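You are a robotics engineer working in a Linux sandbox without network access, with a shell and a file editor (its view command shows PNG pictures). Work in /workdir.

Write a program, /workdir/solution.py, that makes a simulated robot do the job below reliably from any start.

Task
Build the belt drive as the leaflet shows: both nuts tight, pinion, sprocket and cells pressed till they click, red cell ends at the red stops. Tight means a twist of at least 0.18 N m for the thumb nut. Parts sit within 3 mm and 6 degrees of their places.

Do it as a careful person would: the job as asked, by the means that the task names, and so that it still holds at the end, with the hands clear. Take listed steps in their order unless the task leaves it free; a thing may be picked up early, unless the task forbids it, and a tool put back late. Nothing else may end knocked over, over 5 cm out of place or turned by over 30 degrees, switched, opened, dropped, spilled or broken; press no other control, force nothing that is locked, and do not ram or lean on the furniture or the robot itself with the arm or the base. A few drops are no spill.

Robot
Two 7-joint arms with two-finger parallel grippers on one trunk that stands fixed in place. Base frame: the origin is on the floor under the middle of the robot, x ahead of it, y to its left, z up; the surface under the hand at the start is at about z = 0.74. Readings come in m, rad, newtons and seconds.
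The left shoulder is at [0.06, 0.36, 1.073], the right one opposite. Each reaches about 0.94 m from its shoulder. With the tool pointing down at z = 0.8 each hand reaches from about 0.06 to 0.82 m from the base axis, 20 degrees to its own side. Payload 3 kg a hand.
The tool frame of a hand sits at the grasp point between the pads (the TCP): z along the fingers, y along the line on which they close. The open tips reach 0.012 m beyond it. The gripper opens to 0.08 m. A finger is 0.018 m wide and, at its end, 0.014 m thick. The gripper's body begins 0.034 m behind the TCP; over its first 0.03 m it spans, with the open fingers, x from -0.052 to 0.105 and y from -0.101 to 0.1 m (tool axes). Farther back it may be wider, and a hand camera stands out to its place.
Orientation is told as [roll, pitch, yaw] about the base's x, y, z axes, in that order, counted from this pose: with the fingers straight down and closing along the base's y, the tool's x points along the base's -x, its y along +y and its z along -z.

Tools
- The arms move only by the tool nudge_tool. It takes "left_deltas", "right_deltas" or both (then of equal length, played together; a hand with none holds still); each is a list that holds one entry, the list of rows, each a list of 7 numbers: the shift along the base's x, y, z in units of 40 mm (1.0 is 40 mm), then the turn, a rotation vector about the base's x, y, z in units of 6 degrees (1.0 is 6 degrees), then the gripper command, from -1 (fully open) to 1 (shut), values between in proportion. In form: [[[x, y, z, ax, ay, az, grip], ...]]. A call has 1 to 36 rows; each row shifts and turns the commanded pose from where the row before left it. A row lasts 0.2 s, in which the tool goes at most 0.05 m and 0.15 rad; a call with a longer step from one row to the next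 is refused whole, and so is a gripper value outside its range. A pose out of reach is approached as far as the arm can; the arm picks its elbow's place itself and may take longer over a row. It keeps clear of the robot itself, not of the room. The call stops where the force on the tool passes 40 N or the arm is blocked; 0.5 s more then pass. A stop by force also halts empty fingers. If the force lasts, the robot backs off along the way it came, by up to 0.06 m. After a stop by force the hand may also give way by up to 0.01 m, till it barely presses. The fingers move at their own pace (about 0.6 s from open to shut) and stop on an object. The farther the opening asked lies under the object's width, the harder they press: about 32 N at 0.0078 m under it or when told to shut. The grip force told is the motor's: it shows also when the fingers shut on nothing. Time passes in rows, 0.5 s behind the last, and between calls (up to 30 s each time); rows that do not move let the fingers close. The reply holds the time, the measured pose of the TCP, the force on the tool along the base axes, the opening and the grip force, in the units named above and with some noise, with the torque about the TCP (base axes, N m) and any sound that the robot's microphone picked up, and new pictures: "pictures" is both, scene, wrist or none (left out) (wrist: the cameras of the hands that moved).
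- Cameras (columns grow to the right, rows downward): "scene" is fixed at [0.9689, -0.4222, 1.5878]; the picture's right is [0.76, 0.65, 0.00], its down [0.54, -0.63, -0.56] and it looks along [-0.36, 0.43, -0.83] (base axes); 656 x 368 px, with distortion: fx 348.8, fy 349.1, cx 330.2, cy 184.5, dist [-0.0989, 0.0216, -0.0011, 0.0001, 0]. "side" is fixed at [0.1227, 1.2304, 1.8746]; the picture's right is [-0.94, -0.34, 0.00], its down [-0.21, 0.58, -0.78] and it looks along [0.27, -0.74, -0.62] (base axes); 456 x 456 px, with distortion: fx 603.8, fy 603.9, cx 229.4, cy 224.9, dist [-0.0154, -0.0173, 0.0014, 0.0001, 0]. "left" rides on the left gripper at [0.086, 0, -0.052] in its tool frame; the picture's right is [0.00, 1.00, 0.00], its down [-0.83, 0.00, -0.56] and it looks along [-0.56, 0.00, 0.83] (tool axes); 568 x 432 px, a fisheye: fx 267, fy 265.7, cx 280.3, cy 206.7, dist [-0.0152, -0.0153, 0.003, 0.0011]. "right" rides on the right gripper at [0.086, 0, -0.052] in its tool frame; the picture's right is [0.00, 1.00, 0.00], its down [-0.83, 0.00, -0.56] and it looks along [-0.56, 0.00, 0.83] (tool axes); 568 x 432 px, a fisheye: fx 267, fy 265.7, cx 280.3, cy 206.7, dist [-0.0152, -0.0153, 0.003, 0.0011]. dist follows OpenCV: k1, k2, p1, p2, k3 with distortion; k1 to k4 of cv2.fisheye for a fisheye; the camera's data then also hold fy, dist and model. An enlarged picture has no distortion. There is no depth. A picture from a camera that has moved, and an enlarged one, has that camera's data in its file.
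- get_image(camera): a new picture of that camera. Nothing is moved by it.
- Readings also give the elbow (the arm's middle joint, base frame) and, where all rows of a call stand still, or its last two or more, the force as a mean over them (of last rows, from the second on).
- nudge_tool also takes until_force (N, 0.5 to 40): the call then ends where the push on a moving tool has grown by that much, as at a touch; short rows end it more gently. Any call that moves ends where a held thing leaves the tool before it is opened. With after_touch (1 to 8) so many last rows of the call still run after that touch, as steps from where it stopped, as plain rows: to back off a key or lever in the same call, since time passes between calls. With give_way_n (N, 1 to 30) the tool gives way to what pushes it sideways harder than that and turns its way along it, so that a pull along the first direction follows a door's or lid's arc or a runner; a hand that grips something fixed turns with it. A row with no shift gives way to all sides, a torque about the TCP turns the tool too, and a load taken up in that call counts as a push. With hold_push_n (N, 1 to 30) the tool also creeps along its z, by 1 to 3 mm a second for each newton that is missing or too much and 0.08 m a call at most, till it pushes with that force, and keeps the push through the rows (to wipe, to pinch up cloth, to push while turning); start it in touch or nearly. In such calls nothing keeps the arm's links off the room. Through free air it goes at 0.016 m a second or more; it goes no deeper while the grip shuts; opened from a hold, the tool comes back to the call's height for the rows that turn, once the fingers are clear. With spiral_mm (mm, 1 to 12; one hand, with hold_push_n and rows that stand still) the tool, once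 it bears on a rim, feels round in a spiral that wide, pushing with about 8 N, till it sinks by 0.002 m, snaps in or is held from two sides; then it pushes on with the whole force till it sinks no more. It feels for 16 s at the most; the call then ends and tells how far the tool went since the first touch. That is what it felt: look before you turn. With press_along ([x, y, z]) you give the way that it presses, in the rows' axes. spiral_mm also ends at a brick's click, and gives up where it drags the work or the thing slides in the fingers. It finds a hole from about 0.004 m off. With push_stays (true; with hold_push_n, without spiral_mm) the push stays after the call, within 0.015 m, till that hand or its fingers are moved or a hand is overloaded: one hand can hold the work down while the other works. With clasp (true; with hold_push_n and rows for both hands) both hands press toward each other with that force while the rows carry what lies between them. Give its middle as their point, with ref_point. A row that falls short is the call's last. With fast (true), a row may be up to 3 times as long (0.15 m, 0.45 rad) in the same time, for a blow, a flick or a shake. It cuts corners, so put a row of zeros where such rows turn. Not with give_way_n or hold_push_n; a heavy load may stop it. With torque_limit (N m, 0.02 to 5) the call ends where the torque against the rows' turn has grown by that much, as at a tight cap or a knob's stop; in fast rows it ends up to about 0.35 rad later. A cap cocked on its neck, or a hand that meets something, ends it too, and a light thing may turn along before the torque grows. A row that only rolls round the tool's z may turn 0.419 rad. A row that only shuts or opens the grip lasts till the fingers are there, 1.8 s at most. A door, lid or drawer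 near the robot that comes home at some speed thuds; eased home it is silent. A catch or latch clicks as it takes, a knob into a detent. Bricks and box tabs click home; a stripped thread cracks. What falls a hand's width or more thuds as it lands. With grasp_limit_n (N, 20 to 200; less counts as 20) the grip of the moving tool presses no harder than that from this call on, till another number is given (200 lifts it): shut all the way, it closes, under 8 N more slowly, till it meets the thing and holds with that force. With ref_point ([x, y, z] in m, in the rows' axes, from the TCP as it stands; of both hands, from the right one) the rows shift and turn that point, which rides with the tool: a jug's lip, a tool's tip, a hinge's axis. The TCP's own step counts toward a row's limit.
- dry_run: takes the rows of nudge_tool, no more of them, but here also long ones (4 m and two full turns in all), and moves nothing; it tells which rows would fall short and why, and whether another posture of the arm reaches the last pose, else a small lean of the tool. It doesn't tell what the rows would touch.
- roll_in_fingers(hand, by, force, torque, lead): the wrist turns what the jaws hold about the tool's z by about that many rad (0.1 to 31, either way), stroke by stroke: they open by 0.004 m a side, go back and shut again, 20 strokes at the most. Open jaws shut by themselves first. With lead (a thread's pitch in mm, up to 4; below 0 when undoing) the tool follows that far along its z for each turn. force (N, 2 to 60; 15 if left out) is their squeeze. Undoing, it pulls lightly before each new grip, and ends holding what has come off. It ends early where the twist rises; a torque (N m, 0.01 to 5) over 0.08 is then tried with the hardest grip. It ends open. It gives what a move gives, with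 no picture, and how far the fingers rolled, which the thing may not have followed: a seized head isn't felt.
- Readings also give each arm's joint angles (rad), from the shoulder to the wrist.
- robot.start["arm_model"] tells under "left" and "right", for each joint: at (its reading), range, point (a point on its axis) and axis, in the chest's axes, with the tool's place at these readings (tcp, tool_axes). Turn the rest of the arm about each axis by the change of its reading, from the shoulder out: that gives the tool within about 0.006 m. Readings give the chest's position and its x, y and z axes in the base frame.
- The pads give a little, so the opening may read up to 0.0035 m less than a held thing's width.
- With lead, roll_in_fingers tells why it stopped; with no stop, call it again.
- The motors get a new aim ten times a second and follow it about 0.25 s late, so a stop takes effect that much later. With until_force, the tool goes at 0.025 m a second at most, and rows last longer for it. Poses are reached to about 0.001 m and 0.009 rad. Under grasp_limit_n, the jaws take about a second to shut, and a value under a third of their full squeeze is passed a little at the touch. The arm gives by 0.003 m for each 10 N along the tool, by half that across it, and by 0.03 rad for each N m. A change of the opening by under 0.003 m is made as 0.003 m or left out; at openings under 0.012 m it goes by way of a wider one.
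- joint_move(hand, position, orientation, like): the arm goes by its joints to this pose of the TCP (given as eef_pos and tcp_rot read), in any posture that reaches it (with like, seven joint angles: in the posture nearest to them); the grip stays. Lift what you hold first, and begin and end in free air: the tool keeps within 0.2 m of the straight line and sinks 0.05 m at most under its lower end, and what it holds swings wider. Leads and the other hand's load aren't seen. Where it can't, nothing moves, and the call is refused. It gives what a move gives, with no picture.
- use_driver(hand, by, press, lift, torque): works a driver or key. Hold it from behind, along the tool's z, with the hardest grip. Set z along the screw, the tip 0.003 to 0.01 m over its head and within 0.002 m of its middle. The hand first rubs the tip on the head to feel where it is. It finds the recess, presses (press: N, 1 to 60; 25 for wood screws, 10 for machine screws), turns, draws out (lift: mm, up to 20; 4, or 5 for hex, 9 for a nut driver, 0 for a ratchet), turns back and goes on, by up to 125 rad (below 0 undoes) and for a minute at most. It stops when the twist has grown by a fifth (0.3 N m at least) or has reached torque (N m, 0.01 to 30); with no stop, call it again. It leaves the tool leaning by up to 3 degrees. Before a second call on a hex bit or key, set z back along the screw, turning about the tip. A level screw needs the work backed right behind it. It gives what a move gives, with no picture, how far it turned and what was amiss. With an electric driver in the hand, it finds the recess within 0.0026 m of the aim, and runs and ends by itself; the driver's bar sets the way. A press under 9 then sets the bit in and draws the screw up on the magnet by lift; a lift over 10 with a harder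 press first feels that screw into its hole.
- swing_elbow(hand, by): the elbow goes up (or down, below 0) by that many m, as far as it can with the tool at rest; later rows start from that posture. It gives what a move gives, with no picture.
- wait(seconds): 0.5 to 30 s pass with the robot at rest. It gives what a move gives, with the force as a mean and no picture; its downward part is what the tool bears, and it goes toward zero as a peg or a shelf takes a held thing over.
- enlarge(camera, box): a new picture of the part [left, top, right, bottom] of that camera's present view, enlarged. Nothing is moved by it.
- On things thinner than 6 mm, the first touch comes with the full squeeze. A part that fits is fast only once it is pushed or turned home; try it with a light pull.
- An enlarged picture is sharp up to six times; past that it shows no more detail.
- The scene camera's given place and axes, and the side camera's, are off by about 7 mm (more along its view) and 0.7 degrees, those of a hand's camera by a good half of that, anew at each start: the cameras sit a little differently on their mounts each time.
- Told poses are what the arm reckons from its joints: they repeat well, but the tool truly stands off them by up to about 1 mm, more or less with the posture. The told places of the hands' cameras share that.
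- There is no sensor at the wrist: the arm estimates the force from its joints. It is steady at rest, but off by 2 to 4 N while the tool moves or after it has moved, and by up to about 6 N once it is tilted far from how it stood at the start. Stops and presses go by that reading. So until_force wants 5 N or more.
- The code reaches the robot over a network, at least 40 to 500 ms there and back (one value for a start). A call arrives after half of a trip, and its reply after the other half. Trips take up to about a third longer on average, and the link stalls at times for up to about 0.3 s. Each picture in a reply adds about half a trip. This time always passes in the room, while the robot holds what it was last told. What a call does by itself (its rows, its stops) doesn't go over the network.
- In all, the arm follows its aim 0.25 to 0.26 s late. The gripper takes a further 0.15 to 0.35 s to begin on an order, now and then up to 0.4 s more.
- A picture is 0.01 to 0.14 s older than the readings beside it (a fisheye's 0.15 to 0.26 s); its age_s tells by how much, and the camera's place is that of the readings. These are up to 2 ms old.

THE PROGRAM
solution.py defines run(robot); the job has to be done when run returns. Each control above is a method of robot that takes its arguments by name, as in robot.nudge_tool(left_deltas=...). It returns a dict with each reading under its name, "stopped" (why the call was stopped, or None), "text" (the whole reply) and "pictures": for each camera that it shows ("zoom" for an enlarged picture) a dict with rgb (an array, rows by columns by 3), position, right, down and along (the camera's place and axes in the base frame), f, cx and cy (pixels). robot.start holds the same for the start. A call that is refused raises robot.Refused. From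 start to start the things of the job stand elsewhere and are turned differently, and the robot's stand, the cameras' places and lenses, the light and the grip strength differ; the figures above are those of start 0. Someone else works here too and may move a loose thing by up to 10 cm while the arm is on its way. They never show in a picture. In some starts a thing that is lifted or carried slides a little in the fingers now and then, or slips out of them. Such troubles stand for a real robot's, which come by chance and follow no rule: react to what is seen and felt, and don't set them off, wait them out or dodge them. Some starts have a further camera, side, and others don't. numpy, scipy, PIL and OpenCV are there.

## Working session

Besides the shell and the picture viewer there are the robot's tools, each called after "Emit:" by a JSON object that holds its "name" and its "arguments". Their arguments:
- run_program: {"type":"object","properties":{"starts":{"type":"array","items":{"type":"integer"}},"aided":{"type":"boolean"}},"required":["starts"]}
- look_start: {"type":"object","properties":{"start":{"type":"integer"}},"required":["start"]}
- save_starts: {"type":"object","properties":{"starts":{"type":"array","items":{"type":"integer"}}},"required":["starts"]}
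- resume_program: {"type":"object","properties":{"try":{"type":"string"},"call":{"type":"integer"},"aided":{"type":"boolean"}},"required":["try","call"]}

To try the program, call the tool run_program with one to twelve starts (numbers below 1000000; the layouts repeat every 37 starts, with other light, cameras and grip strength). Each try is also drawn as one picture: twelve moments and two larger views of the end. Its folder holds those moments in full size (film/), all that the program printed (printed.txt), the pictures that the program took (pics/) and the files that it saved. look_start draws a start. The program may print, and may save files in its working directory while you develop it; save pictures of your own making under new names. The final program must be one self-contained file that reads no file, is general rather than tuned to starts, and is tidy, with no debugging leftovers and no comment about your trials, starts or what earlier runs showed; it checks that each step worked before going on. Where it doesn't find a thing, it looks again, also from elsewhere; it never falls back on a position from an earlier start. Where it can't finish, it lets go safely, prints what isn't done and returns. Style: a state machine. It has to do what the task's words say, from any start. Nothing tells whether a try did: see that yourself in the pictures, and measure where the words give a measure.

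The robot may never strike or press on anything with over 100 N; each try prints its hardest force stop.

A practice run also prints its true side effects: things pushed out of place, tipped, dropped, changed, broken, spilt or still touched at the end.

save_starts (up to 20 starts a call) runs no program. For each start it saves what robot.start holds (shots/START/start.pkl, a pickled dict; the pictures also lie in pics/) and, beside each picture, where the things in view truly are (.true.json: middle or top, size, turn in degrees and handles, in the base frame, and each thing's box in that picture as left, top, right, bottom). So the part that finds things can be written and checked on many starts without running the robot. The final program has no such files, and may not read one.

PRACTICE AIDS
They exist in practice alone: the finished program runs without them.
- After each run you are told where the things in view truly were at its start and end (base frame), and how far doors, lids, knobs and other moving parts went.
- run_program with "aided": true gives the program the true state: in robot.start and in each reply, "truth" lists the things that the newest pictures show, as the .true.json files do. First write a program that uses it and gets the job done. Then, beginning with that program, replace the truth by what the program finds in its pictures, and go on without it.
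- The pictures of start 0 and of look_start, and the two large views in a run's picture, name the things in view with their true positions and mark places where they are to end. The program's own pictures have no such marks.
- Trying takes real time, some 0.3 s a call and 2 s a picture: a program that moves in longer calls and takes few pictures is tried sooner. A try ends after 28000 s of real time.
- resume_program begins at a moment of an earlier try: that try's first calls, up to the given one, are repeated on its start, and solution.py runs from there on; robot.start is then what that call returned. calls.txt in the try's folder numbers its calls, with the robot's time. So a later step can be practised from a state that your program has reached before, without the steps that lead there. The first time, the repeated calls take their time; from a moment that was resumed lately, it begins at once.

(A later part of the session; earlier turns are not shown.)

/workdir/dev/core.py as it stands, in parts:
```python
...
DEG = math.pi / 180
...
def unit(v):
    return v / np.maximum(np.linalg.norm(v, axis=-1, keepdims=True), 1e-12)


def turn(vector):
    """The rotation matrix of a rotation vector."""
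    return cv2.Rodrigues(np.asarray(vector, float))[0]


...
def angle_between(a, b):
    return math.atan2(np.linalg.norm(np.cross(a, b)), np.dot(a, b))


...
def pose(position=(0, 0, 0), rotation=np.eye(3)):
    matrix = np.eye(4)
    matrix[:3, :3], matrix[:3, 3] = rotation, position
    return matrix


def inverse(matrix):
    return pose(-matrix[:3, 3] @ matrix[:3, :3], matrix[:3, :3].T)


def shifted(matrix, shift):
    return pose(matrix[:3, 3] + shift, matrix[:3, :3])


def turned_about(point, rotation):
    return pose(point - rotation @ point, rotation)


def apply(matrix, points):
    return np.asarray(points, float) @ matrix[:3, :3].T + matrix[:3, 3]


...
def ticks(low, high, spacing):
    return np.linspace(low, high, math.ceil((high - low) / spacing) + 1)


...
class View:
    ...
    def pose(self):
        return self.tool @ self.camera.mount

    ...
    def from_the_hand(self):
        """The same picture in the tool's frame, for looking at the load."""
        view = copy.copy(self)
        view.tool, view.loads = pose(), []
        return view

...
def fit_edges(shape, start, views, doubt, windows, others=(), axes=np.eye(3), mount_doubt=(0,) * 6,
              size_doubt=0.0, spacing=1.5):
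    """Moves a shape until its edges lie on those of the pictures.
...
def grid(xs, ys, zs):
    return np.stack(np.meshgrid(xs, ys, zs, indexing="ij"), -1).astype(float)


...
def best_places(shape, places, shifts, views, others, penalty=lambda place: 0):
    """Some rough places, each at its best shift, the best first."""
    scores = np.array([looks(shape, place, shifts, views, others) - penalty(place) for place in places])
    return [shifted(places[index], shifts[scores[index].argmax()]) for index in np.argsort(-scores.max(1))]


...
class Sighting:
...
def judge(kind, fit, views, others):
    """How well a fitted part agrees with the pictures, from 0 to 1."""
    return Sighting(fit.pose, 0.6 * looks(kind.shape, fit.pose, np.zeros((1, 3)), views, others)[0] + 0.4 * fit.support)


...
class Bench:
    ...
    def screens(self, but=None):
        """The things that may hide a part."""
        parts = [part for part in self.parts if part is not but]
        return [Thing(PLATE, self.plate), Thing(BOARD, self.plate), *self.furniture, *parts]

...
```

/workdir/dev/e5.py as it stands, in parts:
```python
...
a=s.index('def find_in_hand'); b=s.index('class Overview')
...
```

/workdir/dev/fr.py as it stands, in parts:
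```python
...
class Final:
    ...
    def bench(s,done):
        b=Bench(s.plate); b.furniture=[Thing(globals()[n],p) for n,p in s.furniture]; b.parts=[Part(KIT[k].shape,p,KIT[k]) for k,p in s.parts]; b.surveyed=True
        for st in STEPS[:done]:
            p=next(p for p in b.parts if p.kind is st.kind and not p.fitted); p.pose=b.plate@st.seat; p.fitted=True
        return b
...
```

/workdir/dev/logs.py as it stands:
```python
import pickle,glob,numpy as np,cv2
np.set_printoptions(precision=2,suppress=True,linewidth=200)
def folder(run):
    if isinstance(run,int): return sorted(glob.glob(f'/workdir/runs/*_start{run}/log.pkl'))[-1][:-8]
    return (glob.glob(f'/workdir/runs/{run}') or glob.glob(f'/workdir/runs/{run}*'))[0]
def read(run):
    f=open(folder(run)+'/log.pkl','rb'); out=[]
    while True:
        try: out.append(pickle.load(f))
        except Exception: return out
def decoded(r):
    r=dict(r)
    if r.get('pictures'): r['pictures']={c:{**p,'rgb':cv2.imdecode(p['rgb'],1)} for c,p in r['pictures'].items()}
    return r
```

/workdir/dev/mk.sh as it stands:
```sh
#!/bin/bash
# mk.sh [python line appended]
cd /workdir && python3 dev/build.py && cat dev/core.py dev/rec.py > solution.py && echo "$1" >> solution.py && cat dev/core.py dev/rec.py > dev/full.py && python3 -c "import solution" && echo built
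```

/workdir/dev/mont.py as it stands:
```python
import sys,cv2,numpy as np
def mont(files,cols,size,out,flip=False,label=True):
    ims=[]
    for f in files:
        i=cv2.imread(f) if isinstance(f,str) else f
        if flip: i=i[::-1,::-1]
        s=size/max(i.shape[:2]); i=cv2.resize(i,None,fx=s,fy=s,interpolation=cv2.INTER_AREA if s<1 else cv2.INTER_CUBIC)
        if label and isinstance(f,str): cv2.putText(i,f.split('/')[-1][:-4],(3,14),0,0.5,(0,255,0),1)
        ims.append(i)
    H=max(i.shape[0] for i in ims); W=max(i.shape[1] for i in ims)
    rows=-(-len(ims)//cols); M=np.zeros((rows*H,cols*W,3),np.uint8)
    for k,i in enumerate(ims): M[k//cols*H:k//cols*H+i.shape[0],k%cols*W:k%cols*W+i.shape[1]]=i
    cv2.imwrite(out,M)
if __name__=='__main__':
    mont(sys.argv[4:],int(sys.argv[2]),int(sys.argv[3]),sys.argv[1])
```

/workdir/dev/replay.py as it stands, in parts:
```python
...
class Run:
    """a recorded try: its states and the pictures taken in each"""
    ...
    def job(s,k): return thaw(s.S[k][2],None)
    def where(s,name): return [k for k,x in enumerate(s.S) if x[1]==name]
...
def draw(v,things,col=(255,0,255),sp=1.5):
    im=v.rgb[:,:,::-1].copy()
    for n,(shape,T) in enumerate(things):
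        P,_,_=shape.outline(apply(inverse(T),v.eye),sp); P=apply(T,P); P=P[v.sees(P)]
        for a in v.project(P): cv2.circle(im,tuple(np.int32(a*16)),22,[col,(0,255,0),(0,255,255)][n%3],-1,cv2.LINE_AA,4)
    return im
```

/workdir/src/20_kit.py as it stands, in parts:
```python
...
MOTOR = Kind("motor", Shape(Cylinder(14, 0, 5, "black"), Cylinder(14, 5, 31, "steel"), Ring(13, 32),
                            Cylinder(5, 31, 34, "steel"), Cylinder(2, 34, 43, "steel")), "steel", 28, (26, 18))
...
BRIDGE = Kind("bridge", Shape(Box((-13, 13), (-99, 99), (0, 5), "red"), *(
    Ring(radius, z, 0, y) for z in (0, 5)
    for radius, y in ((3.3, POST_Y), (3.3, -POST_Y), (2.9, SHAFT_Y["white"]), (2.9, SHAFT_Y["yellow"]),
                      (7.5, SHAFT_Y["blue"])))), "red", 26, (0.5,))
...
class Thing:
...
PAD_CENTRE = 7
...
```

```bash
cd /workdir; cat dev/rec.py; cat dev/smoke.py; cat dev/t_m261.py dev/t_inhand3.py
```

```text
# ---- development only: record everything
import pickle, time, sys, io, os, glob
class Recorder:
    def __init__(s, robot):
        s.robot, s.start, s.Refused, s.n, s.t0 = robot, robot.start, robot.Refused, 0, time.time()
        s.f = open('log.pkl', 'wb'); s.put('start', {}, robot.start)
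    def put(s, name, k, r):
        r = dict(r)
        if r.get('pictures'): r['pictures'] = {c: {**p, 'rgb': cv2.imencode('.jpg', np.asarray(p['rgb']), [cv2.IMWRITE_JPEG_QUALITY, 97, cv2.IMWRITE_JPEG_SAMPLING_FACTOR, cv2.IMWRITE_JPEG_SAMPLING_FACTOR_444])[1]} for c, p in r['pictures'].items()}
        pickle.dump((name, k, r, time.time() - s.t0, time.process_time()), s.f); s.f.flush()
    def __getattr__(s, name):
        def call(**k):
            r = getattr(s.robot, name)(**k); s.n += 1; s.put(name, k, r); return r
        return call
def _consts():
    d = {'kind:' + k.name: k for k in KIT}; d.update({'shape:' + k.name: k.shape for k in KIT}); d.update({f'step{i}': s for i, s in enumerate(STEPS)})
    d.update(LEAFLET=LEAFLET, BASKET=BASKET, PLATE=PLATE)
    d.update({'class:' + n: c for n, c in globals().items() if isinstance(c, type) and c.__module__ == __name__})
    return d
def freeze(job):
    names = {id(v): k for k, v in _consts().items()}; names[id(job.link.robot)] = 'robot'
    class P(pickle.Pickler):
        def persistent_id(s, o): return names.get(id(o))
    job.link.readings.pop('pictures', None)
    for a in job.arms: a.picture = {**a.picture, 'rgb': np.broadcast_to(np.uint8(0), np.shape(a.picture['rgb']))[:, :, :0]}
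    b = io.BytesIO(); P(b).dump(job); return b.getvalue()
def thaw(data, robot):
    d = _consts(); d['robot'] = robot
    class U(pickle.Unpickler):
        def persistent_load(s, k): return d[k]
    return U(io.BytesIO(data)).load()
def _f(v): return '(' + ','.join('%.1f' % x for x in np.ravel(v)) + ')'
def _tilt(T): return angle_between(T[:3, 2], Z) / DEG
def _diff(shape, a, b): return _f(apply(a, shape.middle) - apply(b, shape.middle)) + ' rot' + _f(rotation_vector(a[:3, :3] @ b[:3, :3].T) / DEG)
def spy(owner, name, show):
    get = owner.get if isinstance(owner, dict) else lambda n: getattr(owner, n)
    f = get(name)
    def g(*a, **k):
        r = f(*a, **k); t = show(r, *a, **k)
        if t: print('     ', t, flush=True)
        return r
    if isinstance(owner, dict): owner[name] = g
    else: setattr(owner, name, g)
def _after(l, c, k, r):
    h = k['hand']
    if c == 'joint_move': return 'straighten %s %s' % (h, _f(r[h + '_joint angles']))
    t = l.robot.get_image(camera=h).get('truth') or [] if 'truth' in l.robot.start else []
    p = np.array(r[h + '_eef_pos']) * 1e3
    return 'roll %s %s %s' % (_f(p), ' '.join(x[-28:] for x in r['text'].splitlines() if x.startswith(('fingers', 'stopped', 'heard'))), [(_f(np.array(x['centre']) * 1e3), x.get('yaw'), x.get('tilt')) for x in t if x['name'] == 'thumb nut' and x['centre'][2] > .8])
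def instrument():
    G = globals()
    if __name__ != 'full':
        import builtins
        spyfile = open('spy.txt', 'w')
        def both(*a, **k):
            builtins.print(*a, file=spyfile, flush=True)
            if not a[0].startswith(('[', ' ', 'Done') + ('Trouble', 'The ', 'Not done') * bool(DROP)): builtins.print(' '.join(map(str, a))[:220])
        G['print'] = both
    spy(Link, 'call', lambda r, l, c, **k: c in ('roll_in_fingers', 'joint_move') and _after(l, c, k, r))
    spy(Bench, 'find_again', lambda r, b, p, v: 'seen %s %.2f at %s tilt %.1f moved %s' % (p.kind.name, r.score, _f(apply(inverse(b.plate) @ r.pose, p.shape.middle)), _tilt(r.pose), _f(apply(r.pose, p.shape.middle) - p.middle)))
    spy(Bench, 'find_on_seat', lambda r, b, st, seat, v: 'seated? %.2f %s' % (r.score, _diff(st.kind.shape, r.pose, seat)))
    spy(Bench, 'measure_seat', lambda r, b, st, v: 'seat ' + _diff(st.kind.shape, r, b.plate @ st.seat))
    spy(Bench, 'find_parts', lambda r, b, *a, **k: 'missing %s' % [k.name for k in b.missing()])
    spy(Bench, 'find_on_top', lambda r, b, *a, **k: 'on top: missing %s' % [k.name for k in b.missing()])
    spy(G, 'find_in_hand', lambda r, k, e, *a: 'in hand %.2f %s' % (r.score, _diff(k.shape, r.pose, e)))
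    spy(G, 'calibrate', lambda r, *a: 'plate %s %.2f' % (_f(r.pose[:3, 3]), r.support))
    for _n in ('plan_pick', 'plan_push'): spy(G, _n, lambda r, *a, **k: len(a) > 4 and (r.arm and ('' if r.push is None else 'PUSH ' + _f(r.push)) + 'plan %s cost %.1f lean %.0f skew %.0f tilt %.0f st %.0f' % (r.arm.name, r.cost, r.grasp.lean, r.grasp.skew / DEG, 180 - _tilt(r.pick), r.arm.posture(r.pick)[0]) or 'no plan'))
    spy(Arm, 'feel_towards', lambda r, a, *g, **k: r and 'touch, off by %s' % _f(a.pose[:3, 3] - g[-1][:3, 3]))
    spy(Arm, 'push_down', lambda r, a, f, *g, **k: 'push %s %s z %.1f clicks %d %s' % (f, k, a.pose[2, 3], a.link.clicks, r['stopped'] or ''))
    out = open('states.pkl', 'wb')
    for name in STATES:
        def wrap(f):
            @functools.wraps(f)
            def g(job):
                rec = job.link.robot
                print('[%d] %s t%.0f' % (rec.n, f.__name__, job.link.readings['time_s']), flush=True)
                pickle.dump((rec.n, f.__name__, freeze(job)), out); out.flush()
                return f(job)
            return g
        setattr(Job, name, wrap(getattr(Job, name)))
STATES = [n for n in 'find_plate survey search_for_part choose_part inspect pick_up set_down aim insert release press tighten verify recover finish push_out hand_over regrip look_near_by look_all_over look_on_top'.split() if hasattr(Job, n)]
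def states(folder):
    f = open(folder + '/states.pkl', 'rb'); out = []
    while True:
        try: out.append(pickle.load(f))
        except Exception: return out
def run(robot):
    rec = Recorder(robot); instrument()
    if RESUME:
        folder, n, name = RESUME[:3]
        data = [d for k, s, d in states(glob.glob('/workdir/runs/' + folder)[0]) if k == n and s == name][-1]
        job = thaw(data, rec); job.link.readings.update(robot.start)
        if len(RESUME) > 3: job.steps = job.steps[:RESUME[3]]
        job.run(getattr(job, name))
    else:
        job = Job(rec); job.steps = job.steps[:NSTEPS] if isinstance(NSTEPS, int) else [STEPS[i] for i in NSTEPS]
        if DROP: inject(job, int(np.asarray(job.arms[0].picture['rgb']).sum()))
        job.run(job.find_plate)
    if TWIST and not job.steps and 'truth' in robot.start: twist_test(job)
def twist_test(job):
    arm = job.arms[0]
    tools = np.array([job.bench.plate @ in_row(POST_Y, 79) @ pose(rotation=attitude_of(0 * Z, a * DEG)) for a in (90, -90, 0)]); T = tools[arm.strain(tools).argmin()]
    yaw = lambda: [x['yaw'] for x in job.link.robot.get_image(camera=arm.name)['truth'] if x['name'] == 'thumb nut' and abs(x['centre'][1] * 1e3 - T[1, 3]) < 9]
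    arm.set_fingers(36); job.pilot.approach(arm, shifted(T, 25 * Z), T); out = [yaw()]
    for by, tq in ((2, 0.18), (2, 0.4)):
        t = job.link.robot.roll_in_fingers(hand=arm.name, by=by, lead=math.copysign(1, by), torque=tq, force=60); job.link.readings.update(t)
        print('TW', by, tq, yaw(), ' | '.join(x[:150] for x in t['text'].splitlines() if x.startswith(('fingers', 'stopped', 'heard'))))
        arm.asked_opening = arm.opening
    print('TW0', out); arm.set_fingers(36); arm.move(shifted(arm.pose, 30 * Z)); job.pilot.park(arm)
TWIST = False
NSTEPS = 99
RESUME = None
def plan_for(arms, bench, parts, step, spoiled):
    p = min((plan_pick(arms, bench, part, step, spoiled) for part in parts), key=lambda p: p.cost)
    return min(p, plan_push(arms, bench, p.part, step, spoiled), key=lambda p: p.cost) if p.cost > 25 else p
DROP = 0
def inject(job, seed):
    """development only: lets each part fall once on its way, and goes on after a failed step"""
    rng = np.random.default_rng(seed); st = {'step': None}; nudge = Arm.nudge; aim = Job.aim; finish = Job.finish
    def truth(kind, arm):
        word = {'cell': 'cell', 'motor': 'can motor', 'pinion': 'pinion', 'bridge': 'bridge', 'thumb nut': 'nut', 'sprocket': 'sprocket'}.get(kind.name, kind.name)
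        t = job.link.robot.get_image(camera='scene').get('truth') or []
        return ' '.join('%s t%s' % (_f(apply(inverse(job.bench.plate), 1e3 * np.array(x['centre']))), x.get('tilt', 0)) for x in t if word in x['name'] and 'holder' not in x['name'])
    @functools.wraps(aim)
    def new_aim(j):
        if st['step'] is not j.step:
            st.update(step=j.step, armed=j.step.kind.pale or rng.random() < DROP, plate=rng.random() < (0.8 if j.step.kind.pale else 0.5))
        st['on'] = True
        try: return aim(j)
        finally: st['on'] = False
    def new_nudge(arm, poses, **options):
        if not (st.get('on') and st['armed'] and arm.load and not options): return nudge(arm, poses, **options)
        local = np.array([apply(inverse(job.bench.plate), p[:3, 3]) for p in poses[:36]])
        ok = np.arange(len(local)) >= 2
        if st['plate']: ok &= (abs(local[:, 0]) < 65) & (abs(local[:, 1]) < 105)
        if not ok.any() or rng.random() < (0.4 if st['plate'] else 0.1): return nudge(arm, poses, **options)
        k = rng.choice(np.flatnonzero(ok)); st['armed'] = False; rows = arm.rows(poses[:k + 2]); g = rows[-1][6]
        wide = 1 - 2 * min(80, arm.opening + 10) / 80; rows += [[0] * 6 + [wide]] * 2
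        for r in rows[max(0, k - 2):]: r[6] = wide
        arm.link.call('nudge_tool', **{arm.name + '_deltas': [rows]})
        r = dict(arm.link.call('nudge_tool', **{arm.name + '_deltas': [[[0] * 6 + [g]]]})); r['stopped'] = 'INJ'
        print(' DROP', job.step.kind.name, 'from', _f(local[k]), 'w%.0f' % arm.opening, 'to', truth(job.step.kind, arm))
        return r
    @functools.wraps(finish)
    def new_finish(j):
        if not j.steps or not j.bench: return finish(j)
        print('FAILED', j.step.title, truth(j.step.kind, j.arm)); i = STEPS.index(j.step); rest = j.steps[1:]; j.steps = j.steps[:1]; finish(j)
        gone = {2: [3], 4: [7], 5: [8], 6: [9, 13], 9: [13], 10: [11, 12]}.get(i, [])
        j.steps = [s for s in rest if STEPS.index(s) not in gone]; j.start_step()
        return j.choose_part if j.steps else None
    Job.aim, Arm.nudge, Job.finish = new_aim, new_nudge, new_finish
import sys,os; os.makedirs('/tmp/smoke',exist_ok=True)
from logs import *
import full; from full import *
from full import _f
s=int(sys.argv[1]); L=read('018_start2') if len(sys.argv)<3 else read(sys.argv[2])
class Sim:
    Refused=KeyError
    def __init__(s):
        s.start=decoded(L[0][2]); s.r=dict(s.start); s.job=None; s.t=0; s.minclear=[]
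        s.pic={h:decoded(next(r for n,k,r,*_ in L if n=='get_image' and k['camera']==h))['pictures'][h] for h in('left','right')}
        s.zoom=decoded(next(r for n,k,r,*_ in L if n=='enlarge'))['pictures']['zoom']
    def rep(s,**k): s.r['time_s']=s.t; return {**s.r,'stopped':None,'text':'','pictures':{},**k}
    def get_image(s,camera): return s.rep(pictures={camera:s.pic[camera]})
    def enlarge(s,camera,box): return s.rep(pictures={'zoom':s.zoom})
    def roll_in_fingers(s,hand,**k):
        s.r[hand+'_eef_pos']=np.array(s.r[hand+'_eef_pos'])-(0,0,.0055); return s.rep(text="fingers rolled: 40\nstopped: torque asked for")
    def joint_move(s,**k): return s.rep()
    def wait(s,**k): s.t+=.5; return s.rep()
    def nudge_tool(s,**k):
        for h,a in zip(('left','right'),s.job.arms):
            if h+'_deltas' in k:
                rows=np.array(k[h+'_deltas'][0]); assert 1<=len(rows)<=36; s.t+=.2*len(rows)+.8
                for r in rows:
                    assert np.linalg.norm(r[:3])*40<=50 and np.linalg.norm(r[3:6])*6*DEG<=.15 and abs(r[6])<=1,r
                    s.r[h+'_eef_pos']=np.array(s.r[h+'_eef_pos'])+r[:3]*.04
                    s.r[h+'_tcp_rot']=(Rotation.from_rotvec(r[3:6]*6*DEG)*Rotation.from_euler('xyz',s.r[h+'_tcp_rot'])).as_euler('xyz')
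                    T=pose(s.r[h+'_eef_pos']*1e3,Rotation.from_euler('xyz',s.r[h+'_tcp_rot']).as_matrix()@POINTING_DOWN); st,be,ro=a.posture(T)
                    if st>718 or abs(ro)>163*DEG: print('!!! reach',_f(T[:3,3]),int(st),int(ro/DEG))
                j=list(s.r[h+'_joint angles']); j[6]=ro+a.roll_middle; s.r[h+'_joint angles']=j
                s.r[h+'_width']=(1-r[6])*.04 if r[6]<1 else s.job.plan.grasp.width/1e3-.001
        return s.rep(text='heard: snap' if k.get('hold_push_n',0)>15 else '')
def fake(owner,name,f):
    real=owner[name] if isinstance(owner,dict) else getattr(owner,name)
    def g(*a,**k):
        if not done.get(name): real(*a,**k); done[name]=1
        return f(*a,**k)
    owner.__setitem__(name,g) if isinstance(owner,dict) else setattr(owner,name,g)
done={}
Job.lose=lambda j,p:j.again(j.choose_part)
fake(Bench,'find_again',lambda b,p,v:Sighting(p.pose,.9)); fake(Bench,'find_on_seat',lambda b,st,seat,v:Sighting(seat,.9)); fake(Bench,'measure_seat',lambda b,st,v:b.plate@st.seat)
fake(vars(full),'find_in_hand',lambda k,e,*a:Sighting(e,.9))
os.chdir('/tmp/smoke'); sim=Sim(); rec=Recorder(sim); rec.put=lambda *a:0; instrument(); job=sim.job=Job(rec)
P,F,parts=pickle.load(open('/workdir/dev/benches.pkl','rb'))[s]; b=Bench(P); K={k.name:k for k in KIT}
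b.furniture=[Thing(LEAFLET if l else BASKET,p) for l,p in F]; b.parts=[Part(K[n].shape,p,K[n]) for n,p in parts]; b.surveyed=True
for p in b.parts:
    if p.pose[2,2]>.99: p.pose=turned_about(p.middle,swing(p.pose[:3,2],Z))@p.pose
[b.put_down(p,p.pose) for p in b.parts]; job.bench=b; job.pilot=Pilot(job.arms,b); job.run(job.choose_part); print(sim.t,rec.n,time.process_time())
from replay import *
R=Run('029_start261'); k=[k for k in R.where('aim') if R.S[k][0]==343][0]; job,vs=R.views(k); a=job.arm
s=find_in_hand(MOTOR,job.taken,vs[1::2],job.was_level); print(s.score,D_(MOTOR.shape,s.pose,job.taken))
cv2.imwrite('/tmp/a.png',np.hstack([cv2.resize(draw(v.from_the_hand(),[(MOTOR.shape,s.pose),(MOTOR.shape,job.taken)]),(450,450)) for v in vs[1::2]]))
from t_inhand import *
import multiprocessing as mp
if __name__=='__main__':
    fn=sys.argv[1]
    if len(sys.argv)<3:
        with mp.Pool(2) as p: res=p.map(one,[(i,fn,(0,1.3)) for i in range(len(D))],chunksize=4)
        pickle.dump(dict(enumerate(res)),open(f'/tmp/inhand_{fn}_.pkl','wb'))
    res=pickle.load(open(f'/tmp/inhand_{fn}_.pkl','rb')); rows={}; big=[]
    for i,c in enumerate(D):
        if not c['truth'] or '185' in c['run']: continue
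        kind=KIT[c['kind']]; m=kind.shape.middle; t=apply(inverse(c['tool']),1e3*np.array(c['truth']['centre']))
        e=t-apply(c['exp'],m); r=[t-apply(o[0],m) for o in res[i]]; a=[angle_between(o[0][:3,2],c['exp'][:3,2])/DEG for o in res[i]]
        if np.linalg.norm(e)>3: print(i,kind.name,'slid',F_(e),'err',F_(r[0]),F_(r[1]),'ang %.0f %.0f'%tuple(a))
        else:
            rows.setdefault(kind.name,[]).append(np.r_[r[0],r[1],a])
            if max(np.linalg.norm(r,axis=1))>3.2 or (max(a)>4 and c['level']): big.append('%d %s %s %s a%.0f/%.0f'%(i,kind.name,F_(r[0]),F_(r[1]),*a))
    for k,v in rows.items(): v=np.array(v); print('%-12s'%k,'bias',F_(v.mean(0)[:3]),'sd',F_(v.std(0)[:3]),'noisy sd',F_(v.std(0)[3:6]),'ang>3:',(v[:,6:]>3).sum(0))
    print(len(big),'big'); print('\n'.join(big[:25])); print('time',np.mean([r[0][2] for r in res.values()]))
```

```bash
cd /workdir; cat src/30_camera.py src/40_fit.py; cat dev/t_inhand.py; ls -la /tmp/inhand*; cat dev/replay.py
```

```text
# ---------------------------------------------------------------------------- pictures

# Colours, as the logarithms of red/green, blue/green and green less those of the work
# board: their mean, their spread, and how common they are.  Glare has entries of its own.
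PALETTE = [
    ("board", (-0.02, 0.01, -0.25), (0.045, 0.05, 0.45), 3.0),
    ("table", (0.24, -0.18, 0.3), (0.05, 0.07, 0.7), 3.0),
    ("table", (0.29, -0.35, 0.3), (0.05, 0.07, 0.6), 0.4),
    ("white", (0.11, 0.05, 0.65), (0.035, 0.05, 0.4), 0.5),
    ("white", (0.06, 0.09, 1.1), (0.04, 0.06, 0.2), 0.2),
    ("black", (0.10, 0.06, -1.2), (0.04, 0.05, 0.6), 0.5),
    ("yellow", (0.36, -1.45, 0.2), (0.10, 0.35, 0.7), 1.0),
    ("yellow", (0.18, -0.75, 1.0), (0.10, 0.22, 0.25), 0.3),
    ("blue", (-0.5, 0.72, -0.3), (0.25, 0.15, 0.7), 1.0),
    ("red", (1.3, -0.22, -0.6), (0.35, 0.15, 0.7), 1.0),
    ("green", (-0.13, -0.17, -1.0), (0.08, 0.06, 0.45), 0.5),
]
COLOURS = ["board", "table", "white", "black", "yellow", "blue", "red", "green"]
CHANNELS = {name: index for index, name in enumerate(COLOURS)}
CHANNELS.update(brass=CHANNELS["yellow"], wood=CHANNELS["table"], steel=CHANNELS["white"])
EDGE_DIRECTIONS = 8


def colour_odds(rgb, board_colour):
    """For each colour the chance that a pixel shows it; white in deep shade may look black."""
    logs = np.log(rgb + 6) - np.log(board_colour + 6).astype(np.float32)
    tones = (logs[..., 0] - logs[..., 1], logs[..., 2] - logs[..., 1], logs[..., 1])
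    odds = np.zeros((len(COLOURS), *rgb.shape[:2]), np.float32)
    for name, mean, spread, share in PALETTE:
        distance = sum(((tone - m) / s) ** 2 for tone, m, s in zip(tones, mean, spread))
        odds[CHANNELS[name]] += share / math.prod(spread) * (1 + distance / 6) ** -4.5
    odds /= odds.sum(0) + 0.03
    odds[CHANNELS["white"]] += 0.8 * odds[CHANNELS["black"]]
    return list(odds)


def edge_strengths(rgb):
    """For each direction, how surely an edge runs across it near a pixel."""
    dx, dy = (cv2.Sobel(rgb, cv2.CV_32F, *order, scale=1 / 8) for order in ((1, 0), (0, 1)))
    xx, xy, yy = (dx * dx).sum(2), (dx * dy).sum(2), (dy * dy).sum(2)
    strength = np.clip(np.sqrt((xx + yy) * 120 / (rgb.mean(2) + 30)) / 8 - 0.3, 0, 1)
    direction = np.arctan2(2 * xy, xx - yy) / 2
    return [cv2.blur(cv2.dilate(strength * np.cos(direction - angle) ** 8, np.ones((3, 3))), (3, 3))
            for angle in np.linspace(0, math.pi, EDGE_DIRECTIONS, endpoint=False, dtype=np.float32)]


class View:
    """One picture of a hand camera, with all that is needed to project into it."""

    def __init__(self, picture, camera, tool, opening, load=None):
        self.rgb = np.asarray(picture["rgb"])
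        self.camera, self.tool, self.hand = camera, tool, hand_shape(round(opening))
        self.loads = [Thing(load.shape, tool @ load.pose)] if load else []
        self.focal = np.array([picture["f"], picture.get("fy", picture["f"])])
        self.centre = np.array([picture["cx"], picture["cy"]])
        self.fisheye = picture["dist"] if picture.get("model") == "fisheye" else None
        self.size = np.array(self.rgb.shape[1::-1])
        self.shrink = 3 if self.fisheye is None else 1

    @property
    def pose(self):
        return self.tool @ self.camera.mount

    @property
    def eye(self):
        return self.pose[:3, 3]

    def from_the_hand(self):
        """The same picture in the tool's frame, for looking at the load."""
        view = copy.copy(self)
        view.tool, view.loads = pose(), []
        return view

    def lens(self, points):
        """Pixels of points that are given in the camera's frame."""
        if self.fisheye is None:
            return self.centre + self.focal * points[..., :2] / np.maximum(points[..., 2:], 1e-3)
        radius = np.hypot(points[..., 0], points[..., 1]) + 1e-9
        angle = np.minimum(np.arctan2(radius, points[..., 2]), 1.5)
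        bent = angle * np.polyval([*self.fisheye[::-1], 1], angle * angle)
        return self.centre + self.focal * points[..., :2] * (bent / radius)[..., None]

    def project(self, points):
        return self.lens(apply(inverse(self.pose), points))

    def pixels_per_mm(self, point):
        local = apply(inverse(self.pose), point)
        return self.focal[0] / (local[2] if self.fisheye is None else np.linalg.norm(local))

    def contains(self, pixels, border=4):
        inside = ((pixels > border) & (pixels < self.size - 1 - border)).all(-1)
        if self.fisheye is None:
            return inside
        return inside & (np.linalg.norm(pixels - self.size / 2, axis=-1) < 0.485 * self.size[0] - border)

    def sees(self, points, others=()):
        """Which points are in the picture and hidden neither by the hand nor by other things."""
        seen, eye = self.contains(self.project(points)), self.eye
        screens = [(Thing(self.hand, self.tool), -1.0), *((load, -2.0) for load in self.loads)]
        for screen, slack in screens + [(thing, 0.3) for thing in others]:
            shape, place = screen.shape, screen.pose
            local_eye, local = apply(inverse(place), eye), apply(inverse(place), points)
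            rays, towards = unit(local - local_eye), shape.middle - local_eye
            close = seen & (towards @ towards - (rays @ towards) ** 2 < (shape.reach + 2) ** 2)
            if close.any():
                seen[close] = ~shape.hides(local_eye, local[close], slack)
        return seen

    @property
    def small(self):
        """The picture, at a coarser scale if it is enlarged."""
        return cv2.resize(self.rgb, None, fx=1 / self.shrink, fy=1 / self.shrink, interpolation=cv2.INTER_AREA)

    def features(self):
        """Colour odds and edge strengths of the small picture, from 0 to 255."""
        smooth = cv2.GaussianBlur(self.small.astype(np.float32), (0, 0), 0.7)
        return (255 * np.array(colour_odds(smooth, self.camera.board_colour) + edge_strengths(smooth))).astype(np.uint8)

    def feature_index(self, pixels):
        """Where pixels lie in one flattened channel of the features."""
        columns, rows = np.rint((pixels + 0.5) / self.shrink - 0.5).astype(np.int32).T
        return rows * self.features.shape[2] + columns


def against_white(view, points):
    """The view for finding white things on a white face, which is given by its points in sight, 1 mm apart.

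    On that face only what stands out from its surroundings counts as white, thin dark lines aside.
    """
    def square(side):
        return np.ones((2 * round(side * scale / 2) + 1,) * 2)

    def smooth(image, sigma):
        return cv2.GaussianBlur(image, (0, 0), sigma * scale)

    scale = np.median([view.pixels_per_mm(point) for point in points[::100]]) / view.shrink
    face = np.zeros(view.features.shape[1:], np.float32)
    face.flat[view.feature_index(view.project(points))] = 1
    inner = cv2.erode(cv2.dilate(face, square(2)), square(5.5))
    shade = np.log(cv2.morphologyEx(view.small.mean(2, dtype=np.float32), cv2.MORPH_CLOSE, square(3.5)) + 10)
    contrast = inner * (shade - smooth(shade * inner, 4) / (smooth(inner, 4) + 1e-6))
    edges = edge_strengths(np.dstack([160 * np.exp(contrast)] * 3))
    view, on_face = copy.copy(view), cv2.dilate(face, square(8)) > 0
    view.features = features = view.features.copy()
    white, black = features[CHANNELS["white"]], features[CHANNELS["black"]]
    white -= np.minimum(white, black) * (cv2.dilate(face, square(30)) > 0)
    white[on_face] = 255 * np.clip(smooth(abs(contrast), 1) / 0.06 - 0.3, 0, 1)[on_face]
    features[len(COLOURS):, on_face] = 255 * np.array(edges)[:, on_face]
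    return view


@functools.lru_cache(maxsize=8)
def blurred(view, sigma):
    return cv2.GaussianBlur(view.rgb.astype(np.float32), (0, 0), sigma)


def sample(image, pixels):
    """Interpolates an image at a two-dimensional array of pixels."""
    return cv2.remap(image, pixels.astype(np.float32), None, cv2.INTER_LINEAR, borderMode=cv2.BORDER_REPLICATE)


@dataclass
class Camera:
    """What is learnt about one hand camera: how it really sits, and its colour cast."""
    mount: np.ndarray
    board_colour: np.ndarray


def guess_board_colour(picture):
    """The work board's colour in a camera, judged by the white gripper at the foot of its picture."""
    white = np.median(np.asarray(picture["rgb"])[-32:-7, 200:370], axis=(0, 1)) + 6
    return white / white[1] * (79, 92, 91) - 6


# ------------------------------------------------------------------- fitting by edges

def nearest_edges(view, pixels, normals, window, ramp):
    """Looks along each normal for the nearest strong edge; gives its offset and its contrast.

    A row of teeth is averaged along its length and so becomes one edge, `ramp` pixels soft.
    """
    fine = max(0.5, window / 7)
    step = np.maximum(fine, ramp / 2.5)[:, None]
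    steps = np.arange(-13, 14)
    tangents = normals[:, ::-1] * (-1, 1)
    line = pixels[:, None] + (step * steps)[..., None] * normals[:, None]
    image = blurred(view, 2.0 ** round(math.log2(0.8 * fine)))
    breadth = np.maximum(2.5 * fine, 1.3 * ramp)[:, None]
    profile = np.mean([sample(image, line + (k * breadth * tangents)[:, None]) for k in np.linspace(-1, 1, 7)], axis=0)
    rise = profile[:, 4:] + profile[:, 3:-1] - profile[:, 1:-3] - profile[:, :-4]
    contrast = np.linalg.norm(rise, axis=2) / 2 * np.sqrt(120 / (profile[:, 2:-2].mean(2) + 30))
    before, here, after = contrast[:, :-2], contrast[:, 1:-1], contrast[:, 2:]
    offsets = step * steps[3:-3]
    nearness = np.exp(-0.5 * (offsets / np.maximum(0.6 * window, ramp)[:, None]) ** 2)
    merit = np.minimum(here, 45) * nearness * ((here >= before) & (here > after))
    best = (np.arange(len(pixels)), merit.argmax(1))
    bend = np.minimum(before[best] - 2 * here[best] + after[best], -1e-6)
    offset = offsets[best] + step[:, 0] * np.clip((before[best] - after[best]) / (2 * bend), -0.5, 0.5)
    return offset, here[best] * (merit[best] > 0)


@dataclass
class Fit:
    pose: np.ndarray
    support: float
    correction: np.ndarray


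def fit_edges(shape, start, views, doubt, windows, others=(), axes=np.eye(3), mount_doubt=(0,) * 6,
              size_doubt=0.0, spacing=1.5):
    """Moves a shape until its edges lie on those of the pictures.

    `doubt` tells how far the shape may be shifted along and turned about `axes`, and
    `mount_doubt` the same for the camera on its mount.  `windows` are the distances, in
    millimetres, within which edges are sought in each round.  The support of the result is
    the share of the visible outline that lies on an edge.
    """
    spread = np.array([*doubt, *mount_doubt, size_doubt], float)
    free = np.flatnonzero(spread)
    pivot = apply(start, shape.middle)

    def placed(state):
        rotation = turn(axes @ state[3:6])
        return pose(pivot + axes @ state[:3] + rotation @ (start[:3, 3] - pivot), rotation @ start[:3, :3])

    def mount(state):
        return pose(state[6:9], turn(state[9:12]))

    def projected(view, state, points):
        grown = shape.middle + (points - shape.middle) * (1 + state[12])
        return view.lens(apply(inverse(view.pose @ mount(state)) @ placed(state), grown))

    state, support = np.zeros(13), 0.0
    for window in windows:
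        rows = []
        for view in views:
            place = placed(state)
            scale = view.pixels_per_mm(apply(place, shape.middle))
            points, tangents, teeth = shape.outline(apply(inverse(place), view.eye), max(spacing, 3 / scale))
            seen = view.sees(apply(place, points), others)
            if seen.sum() < 6:
                continue
            points, tangents, teeth = points[seen], tangents[seen], teeth[seen]
            pixels = projected(view, state, points)
            normals = unit(projected(view, state, points + 0.05 * tangents) - pixels)[:, ::-1] * (-1, 1)
            reach = max(window * scale, 1.5)
            offset, contrast = nearest_edges(view, pixels, normals, reach, 1.2 * teeth * scale)
            slopes = [((projected(view, state + 1e-4 * np.eye(13)[k], points) - pixels) * normals).sum(1) / 1e-4
                      for k in free]
            noise = np.sqrt(0.3 ** 2 + (0.1 * scale) ** 2 + (0.3 * teeth * scale) ** 2)
            rows.append(np.column_stack([offset, contrast, noise, np.hypot(noise, 0.25 * reach), *slopes]))
        if not rows:
            return Fit(start, 0.0, pose())
        table = np.vstack(rows)
        offset, contrast, noise, tolerance = table[:, :4].T
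        slopes, trust, change = table[:, 4:], np.clip((contrast - 5) / 15, 0, 1), np.zeros(len(free))
        for _ in range(5):
            weight = 0.3 * trust / (1 + ((offset - slopes @ change) / tolerance) ** 2) / noise ** 2
            normal = slopes.T @ (slopes * weight[:, None]) + np.diag(spread[free] ** -2.0)
            change = np.linalg.solve(normal, slopes.T @ (weight * offset) - state[free] / spread[free] ** 2)
        state[free] += change
        support = float(np.mean(trust * (abs(offset - slopes @ change) < 2.5 * noise)))
    return Fit(placed(state), support, mount(state))


import sys,pickle,time,importlib
from fr import *
import core
cv2.setNumThreads(1)
D=pickle.load(open('/tmp/inhand.pkl','rb'))
def views_of(c):
    cam=Camera(*c['cam']); return [View({**p,'rgb':cv2.imdecode(p['rgb'],1)},cam,c['tool'],op) for p,op in c['views']]
def err(c,P):
    kind=KIT[c['kind']]; W=c['tool']@P; t=c['truth']
    if not t: return np.nan,np.nan
    d=apply(W,kind.shape.middle)-1e3*np.array(t['centre'])
    tilt=math.degrees(math.acos(min(1,abs(W[2,2]))))
    tt=min(t['tilt'],180-t['tilt'])
    if kind is CELL: tilt=90-tilt; tt=min(tt,abs(90-tt))
    return np.linalg.norm(d),abs(tilt-tt)
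def one(a):
    i,fn,noise=a; c=D[i]; kind=KIT[c['kind']]; rng=np.random.default_rng(i); vs=views_of(c); out=[]
    for s in noise:
        e=shifted(c['exp'],s*rng.uniform(-1,1,3)*(1,0.5,1)); t=time.time()
        r=FN[fn](kind,e,vs,c['level']); out.append((r.pose,r.score,time.time()-t))
    return out
FN={'old':find_in_hand}
exec(open('inhand_new.py').read())
if __name__=='__main__':
    import multiprocessing as mp
    fn=sys.argv[1]; sel=sys.argv[2] if len(sys.argv)>2 else ''
    ids=[i for i,c in enumerate(D) if sel in KIT[c['kind']].name]
    with mp.Pool(2) as p: res=p.map(one,[(i,fn,(0,1.3)) for i in ids],chunksize=4)
    pickle.dump(dict(zip(ids,res)),open(f'/tmp/inhand_{fn}_{sel}.pkl','wb'))
    E=np.array([[err(D[i],o[0]) for o in r] for i,r in zip(ids,res)])
    for name in sorted({KIT[D[i]['kind']].name for i in ids}):
        m=np.array([KIT[D[i]['kind']].name==name for i in ids]); e=E[m]
        print('%-12s n%3d'%(name,m.sum()),'dist med',np.nanmedian(e[:,:,0],0),'max',np.nanmax(e[:,:,0],0),'ang>4:',(e[:,:,1]>4).sum(0),'t %.2f'%np.mean([r[0][2] for r,k in zip(res,m) if k]))
    for i,r,e in zip(ids,res,E):
        c=D[i]; kind=KIT[c['kind']]
        if np.nanmax(np.r_[e[:,0],0])>3 or np.nanmax(np.r_[e[:,1],0])>4: print(i,c['run'],c['n'],kind.name,'lvl',c['level'],'true tilt',c['truth']['tilt'],' | '.join('%.2f %s err %.1f/%.0f'%(o[1],dd(c['exp'],o[0],kind),*x) for o,x in zip(r,e)))
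-rw-r--r-- 1 agent agent 118889709 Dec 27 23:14 /tmp/inhand.pkl
-rw-r--r-- 1 agent agent    185387 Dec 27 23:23 /tmp/inhand_new_.pkl
-rw-r--r-- 1 agent agent    185387 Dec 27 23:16 /tmp/inhand_old_.pkl
import full, functools
from full import *
from full import _f as F_,_diff as D_,_tilt as T_
from logs import *
from mont import mont
class Run:
    """a recorded try: its states and the pictures taken in each"""
    def __init__(s,run):
        s.dir=folder(run); s.name=s.dir.split('/')[-1]; s.L=read(run); s.S=states(s.dir)
    def job(s,k): return thaw(s.S[k][2],None)
    def where(s,name): return [k for k,x in enumerate(s.S) if x[1]==name]
    def views(s,k,job=None):
        job=job or s.job(k); n0=s.S[k][0]; n1=s.S[k+1][0] if k+1<len(s.S) else len(s.L)-1; out=[]
        for n,kw,r,*_ in s.L[n0+1:n1+1]:
            job.link.readings.update(r)
            if n in('enlarge','get_image'):
                a=next(a for a in job.arms if a.name==kw['camera']); p=decoded(r)['pictures']; v=a.view(p.get('zoom') or p[a.name]); v.arm=a; out.append(v)
        return job,out
def draw(v,things,col=(255,0,255),sp=1.5):
    im=v.rgb[:,:,::-1].copy()
    for n,(shape,T) in enumerate(things):
        P,_,_=shape.outline(apply(inverse(T),v.eye),sp); P=apply(T,P); P=P[v.sees(P)]
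        for a in v.project(P): cv2.circle(im,tuple(np.int32(a*16)),22,[col,(0,255,0),(0,255,255)][n%3],-1,cv2.LINE_AA,4)
    return im
```

```bash
cd /workdir; bash dev/mk.sh; cd dev; (timeout 500 python3 smoke.py 3 > /tmp/smoke3.txt 2>&1 &) ; timeout 200 python3 t_m261.py
```

```text
built
0.2953803107333637 (0.0,0.3,-12.4) rot(0.5,0.3,-0.0)
```

View /tmp/a.png

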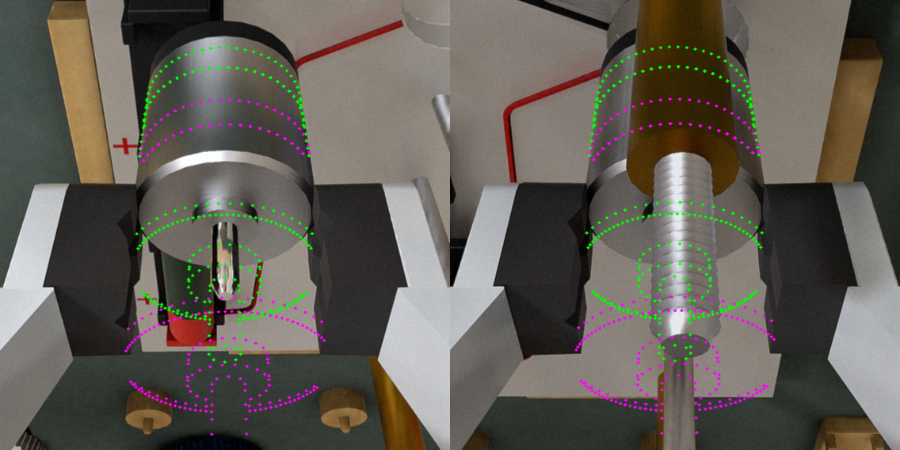

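```bash
cd /workdir/dev; cat inhand_new.py; cat /tmp/smoke3.txt | tail -20; grep -n "\[3[2-7][0-9]\]" -A3 ../runs/029_start261/spy.txt | head -80
```

```text
def find_in_hand_new(kind, expected, views, sure_of_lean):
    """Where a part sits between the pads: about where it was taken, unless it has slid or turned."""
    def fitted(start, doubt, handicap, **options):
        found = judge(kind, fit_edges(kind.shape, start, views, doubt, (1.5, 1.5, 1, 0.6, 0.6), **options), views, ())
        return Sighting(found.pose, found.score - handicap - 0.2 * angle_between(found.pose[:3, 2], expected[:3, 2]))

    views = [view.from_the_hand() for view in views]
    lean, size_doubt = 0.004 if sure_of_lean else 0.04, 0.02 * (kind is not BRIDGE)
    across = unit(np.cross(Y, apply(expected, kind.shape.middle) - views[0].eye))
    found = [fitted(shifted(expected, aside * across), (0.3, 0.5, 0.3, 0.004, lean, 0.004), 0.03 * abs(aside), size_doubt=size_doubt)
             for aside in (0, -1.2, 1.2)]
    axes = turn(Y * math.atan2(expected[0, 2], expected[2, 2]))
    start = best_places(kind.shape, [expected], np.outer(ticks(-14, 14, 1), axes[:, 2]), views, ())[0]
    found.append(fitted(start, (0.4, 0.5, 2, 0.004, lean, 0.004), 0.04, size_doubt=size_doubt, axes=axes))
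    angles = np.arange(-50, 51, 10) * DEG * min(1, 25 / kind.shape.reach)
    places = [turned_about(PAD_CENTRE * Z, turn(Y * angle)) @ expected for angle in angles]
    shifts = grid(ticks(-9, 9, 1.5), [0], ticks(-6, 15, 1.5)).reshape(-1, 3)
    doubt = (2, 0.5, 2, 0.01, min(0.15, 3 / kind.shape.reach), 0.01)
    found += [fitted(start, doubt, 0.12) for start in best_places(kind.shape, places, shifts, views, ())[:4]]
    return max(found, key=lambda sighting: sighting.score)
FN['new']=find_in_hand_new
      seat (0.0,0.0,0.0) rot(0.0,0.0,0.0)
[65] insert t81
[70] release t89
[72] press t91
      push 20 {} z 797.0 clicks 2 
[78] verify t105
      seated? 0.90 (0.0,0.0,0.0) rot(0.0,0.0,0.0)
Done: press the second cell in.
[85] choose_part t114
      plan right cost 3.5 lean 0 skew 0 tilt 0 st 430
[85] inspect t114
      seen motor 0.90 at (-176.9,-68.1,0.5) tilt 0.0 moved (0.0,0.0,0.0)
      plan right cost 2.5 lean 0 skew 0 tilt 0 st 430
[91] pick_up t119
[96] aim t127
      in hand 0.90 (0.0,0.0,0.0) rot(0.0,0.0,0.0)
      seat (0.0,0.0,0.0) rot(0.0,0.0,0.0)
[106] insert t138
[111] release t146
[113] verify t149
98:[321] recover t633
99:[323] search_for_part t636
100:[323] look_near_by t636
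101-      missing ['cell']
102:[329] choose_part t644
103-      plan left cost 3.2 lean 0 skew 0 tilt 3 st 392
104:[329] inspect t644
105-      seen motor 0.65 at (-204.5,100.1,0.1) tilt 0.0 moved (-0.5,-0.7,-1.1)
106-      plan left cost 1.9 lean 0 skew 0 tilt 0 st 398
107:[335] pick_up t664
108:[343] aim t676
109-      in hand 0.30 (0.1,0.3,-12.3) rot(0.5,0.4,-0.0)
110:[353] set_down t686
111-Trouble in 'set_down': the left arm was stopped: stopped in row 2 (left hand): the force on the tool passed its limit at 41 N (the readings are from after the stop); the commanded pose is now the measured one.
112:[355] recover t693
113:[356] aim t695
114:[356] set_down t695
115-      touch, off by (1.4,-0.7,-0.8)
116:[363] choose_part t703
117-      plan left cost 1.5 lean 0 skew 0 tilt 0 st 478
118:[363] inspect t703
119-      seen motor 0.62 at (-80.5,158.2,9.8) tilt 0.0 moved (-1.9,-1.2,0.3)
120-      plan left cost 1.5 lean 0 skew 0 tilt 0 st 477
121:[369] pick_up t709
122:[376] aim t720
123-Trouble in 'aim': the left arm was stopped: stopped in row 1 (left hand): the held thing left the tool; the commanded pose is now the measured one.
124:[377] recover t720
125:[379] search_for_part t723
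126:[379] look_near_by t723
127-      missing []
128-[385] choose_part t729
129-      plan left cost 2.6 lean 0 skew 0 tilt 3 st 469
```

```bash
cd /workdir/dev; cat > inhand_new.py <<'E'
def find_in_hand_new(kind, taken, views, sure_of_lean, others=()):
    def fitted(start, doubt, handicap, **options):
        found = judge(kind, fit_edges(kind.shape, start, views, doubt, (1.5, 1.5, 1, 0.6, 0.6), **options), views, ())
        return Sighting(found.pose, found.score - handicap - 0.2 * angle_between(found.pose[:3, 2], taken[:3, 2]))
    def hand(v):
        w=v.from_the_hand(); w.loads=[Thing(t.shape,inverse(v.tool)@t.pose) for t in others]; return w
    views = [hand(view) for view in views]
    lean, size_doubt = 0.004 if sure_of_lean else 0.04, 0.02 * (kind is not BRIDGE)
    across = unit(np.cross(Y, apply(taken, kind.shape.middle) - views[0].eye))
    sightings = [fitted(shifted(taken, aside * across), (0.3, 0.5, 0.3, 0.004, lean, 0.004), 0.03 * abs(aside),
                        size_doubt=size_doubt) for aside in (0, -1.2, 1.2)]
    axes = turn(Y * math.atan2(taken[0, 2], taken[2, 2]))
    for slides in np.array_split(np.outer(ticks(-14, 14, 1), axes[:, 2]), 7):
        slid = best_places(kind.shape, [taken], slides, views, ())[0]
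        sightings.append(fitted(slid, (0.4, 0.5, 2, 0.004, lean, 0.004), 0.04, size_doubt=size_doubt, axes=axes))
    angles = np.arange(-50, 51, 10) * DEG * min(1, 25 / kind.shape.reach)
    turned = best_places(kind.shape, [turned_about(PAD_CENTRE * Z, turn(Y * angle)) @ taken for angle in angles],
                         grid(ticks(-9, 9, 1.5), [0], ticks(-6, 15, 1.5)).reshape(-1, 3), views, ())
    doubt = (2, 0.5, 2, 0.01, min(0.15, 3 / kind.shape.reach), 0.01)
    sightings += [fitted(start, doubt, 0.12) for start in turned[:4]]
    if DBG: print([(round(s.score,2),D_(kind.shape,s.pose,taken)) for s in sightings])
    return max(sightings, key=lambda sighting: sighting.score)
DBG=False
FN['new']=find_in_hand_new
E
cat > t_m261.py <<'E'
from replay import *
FN={}; exec(open('inhand_new.py').read()); DBG=True
R=Run('029_start261'); k=[k for k in R.where('aim') if R.S[k][0]==343][0]; job,vs=R.views(k); a=job.arm
for o in ((),job.bench.screens()):
    s=find_in_hand_new(MOTOR,job.taken,vs[1::2],job.was_level,o); print(s.score,D_(MOTOR.shape,s.pose,job.taken))
cv2.imwrite('/tmp/a.png',np.hstack([cv2.resize(draw(v.from_the_hand(),[(MOTOR.shape,s.pose),(MOTOR.shape,job.taken)]),(450,450)) for v in vs[1::2]]))
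E
timeout 200 python3 t_m261.py; tail -3 /tmp/smoke3.txt
```

```text
[(np.float64(0.24), '(0.4,0.1,0.5) rot(-0.0,0.3,0.0)'), (np.float64(0.19), '(-0.4,0.2,-0.6) rot(0.4,0.5,0.0)'), (np.float64(0.2), '(0.7,0.0,0.9) rot(-0.0,0.5,0.0)'), (np.float64(0.38), '(-0.1,0.1,8.5) rot(-0.0,-0.5,0.0)'), (np.float64(0.39), '(-0.0,0.1,8.5) rot(-0.0,-0.5,0.0)'), (np.float64(0.19), '(0.2,-0.0,5.9) rot(-0.1,0.1,0.0)'), (np.float64(0.18), '(0.1,0.2,-1.3) rot(0.2,0.4,-0.0)'), (np.float64(0.26), '(0.1,0.2,-5.5) rot(0.3,0.4,-0.0)'), (np.float64(0.31), '(0.2,0.1,-10.4) rot(0.3,-0.4,0.0)'), (np.float64(0.3), '(0.0,0.3,-12.4) rot(0.5,0.3,-0.0)'), (np.float64(0.2), '(-4.5,0.4,-7.6) rot(0.9,-28.1,0.2)'), (np.float64(0.25), '(-10.3,0.3,-6.2) rot(0.6,-12.4,0.1)'), (np.float64(0.07), '(-12.6,-0.3,-0.3) rot(0.4,-38.4,0.1)'), (np.float64(0.19), '(-7.9,0.3,-6.9) rot(0.7,-19.2,0.1)')]
0.3859385074184939 (-0.0,0.1,8.5) rot(-0.0,-0.5,0.0)
[(np.float64(0.34), '(0.4,0.0,0.5) rot(-0.1,0.1,-0.0)'), (np.float64(0.27), '(-0.3,0.2,-0.4) rot(0.2,0.5,0.0)'), (np.float64(0.29), '(0.7,0.1,0.9) rot(0.0,0.4,0.0)'), (np.float64(0.54), '(-0.1,0.1,8.5) rot(-0.0,-0.5,0.0)'), (np.float64(0.54), '(-0.0,0.1,8.5) rot(-0.0,-0.5,0.0)'), (np.float64(0.33), '(0.1,0.1,6.7) rot(-0.0,0.4,-0.0)'), (np.float64(0.27), '(0.1,0.1,-0.8) rot(0.2,0.4,0.0)'), (np.float64(0.33), '(0.1,0.1,-5.4) rot(0.1,0.0,0.0)'), (np.float64(0.33), '(0.1,0.0,-6.1) rot(0.1,0.2,0.0)'), (np.float64(0.3), '(0.1,0.1,-12.5) rot(0.2,0.3,0.0)'), (np.float64(0.13), '(-10.4,0.5,0.6) rot(-1.6,-38.5,-0.6)'), (np.float64(0.15), '(-0.6,0.2,-5.1) rot(0.1,-48.4,0.0)'), (np.float64(0.15), '(-6.0,0.2,-0.3) rot(-0.6,-35.5,-0.2)'), (np.float64(0.18), '(-4.7,0.2,-0.6) rot(-0.2,-20.1,-0.0)')]
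0.5419461830994756 (-0.1,0.1,8.5) rot(-0.0,-0.5,0.0)
[520] choose_part t661
[520] finish t661
666.8000000000002 521 20.167460965
```

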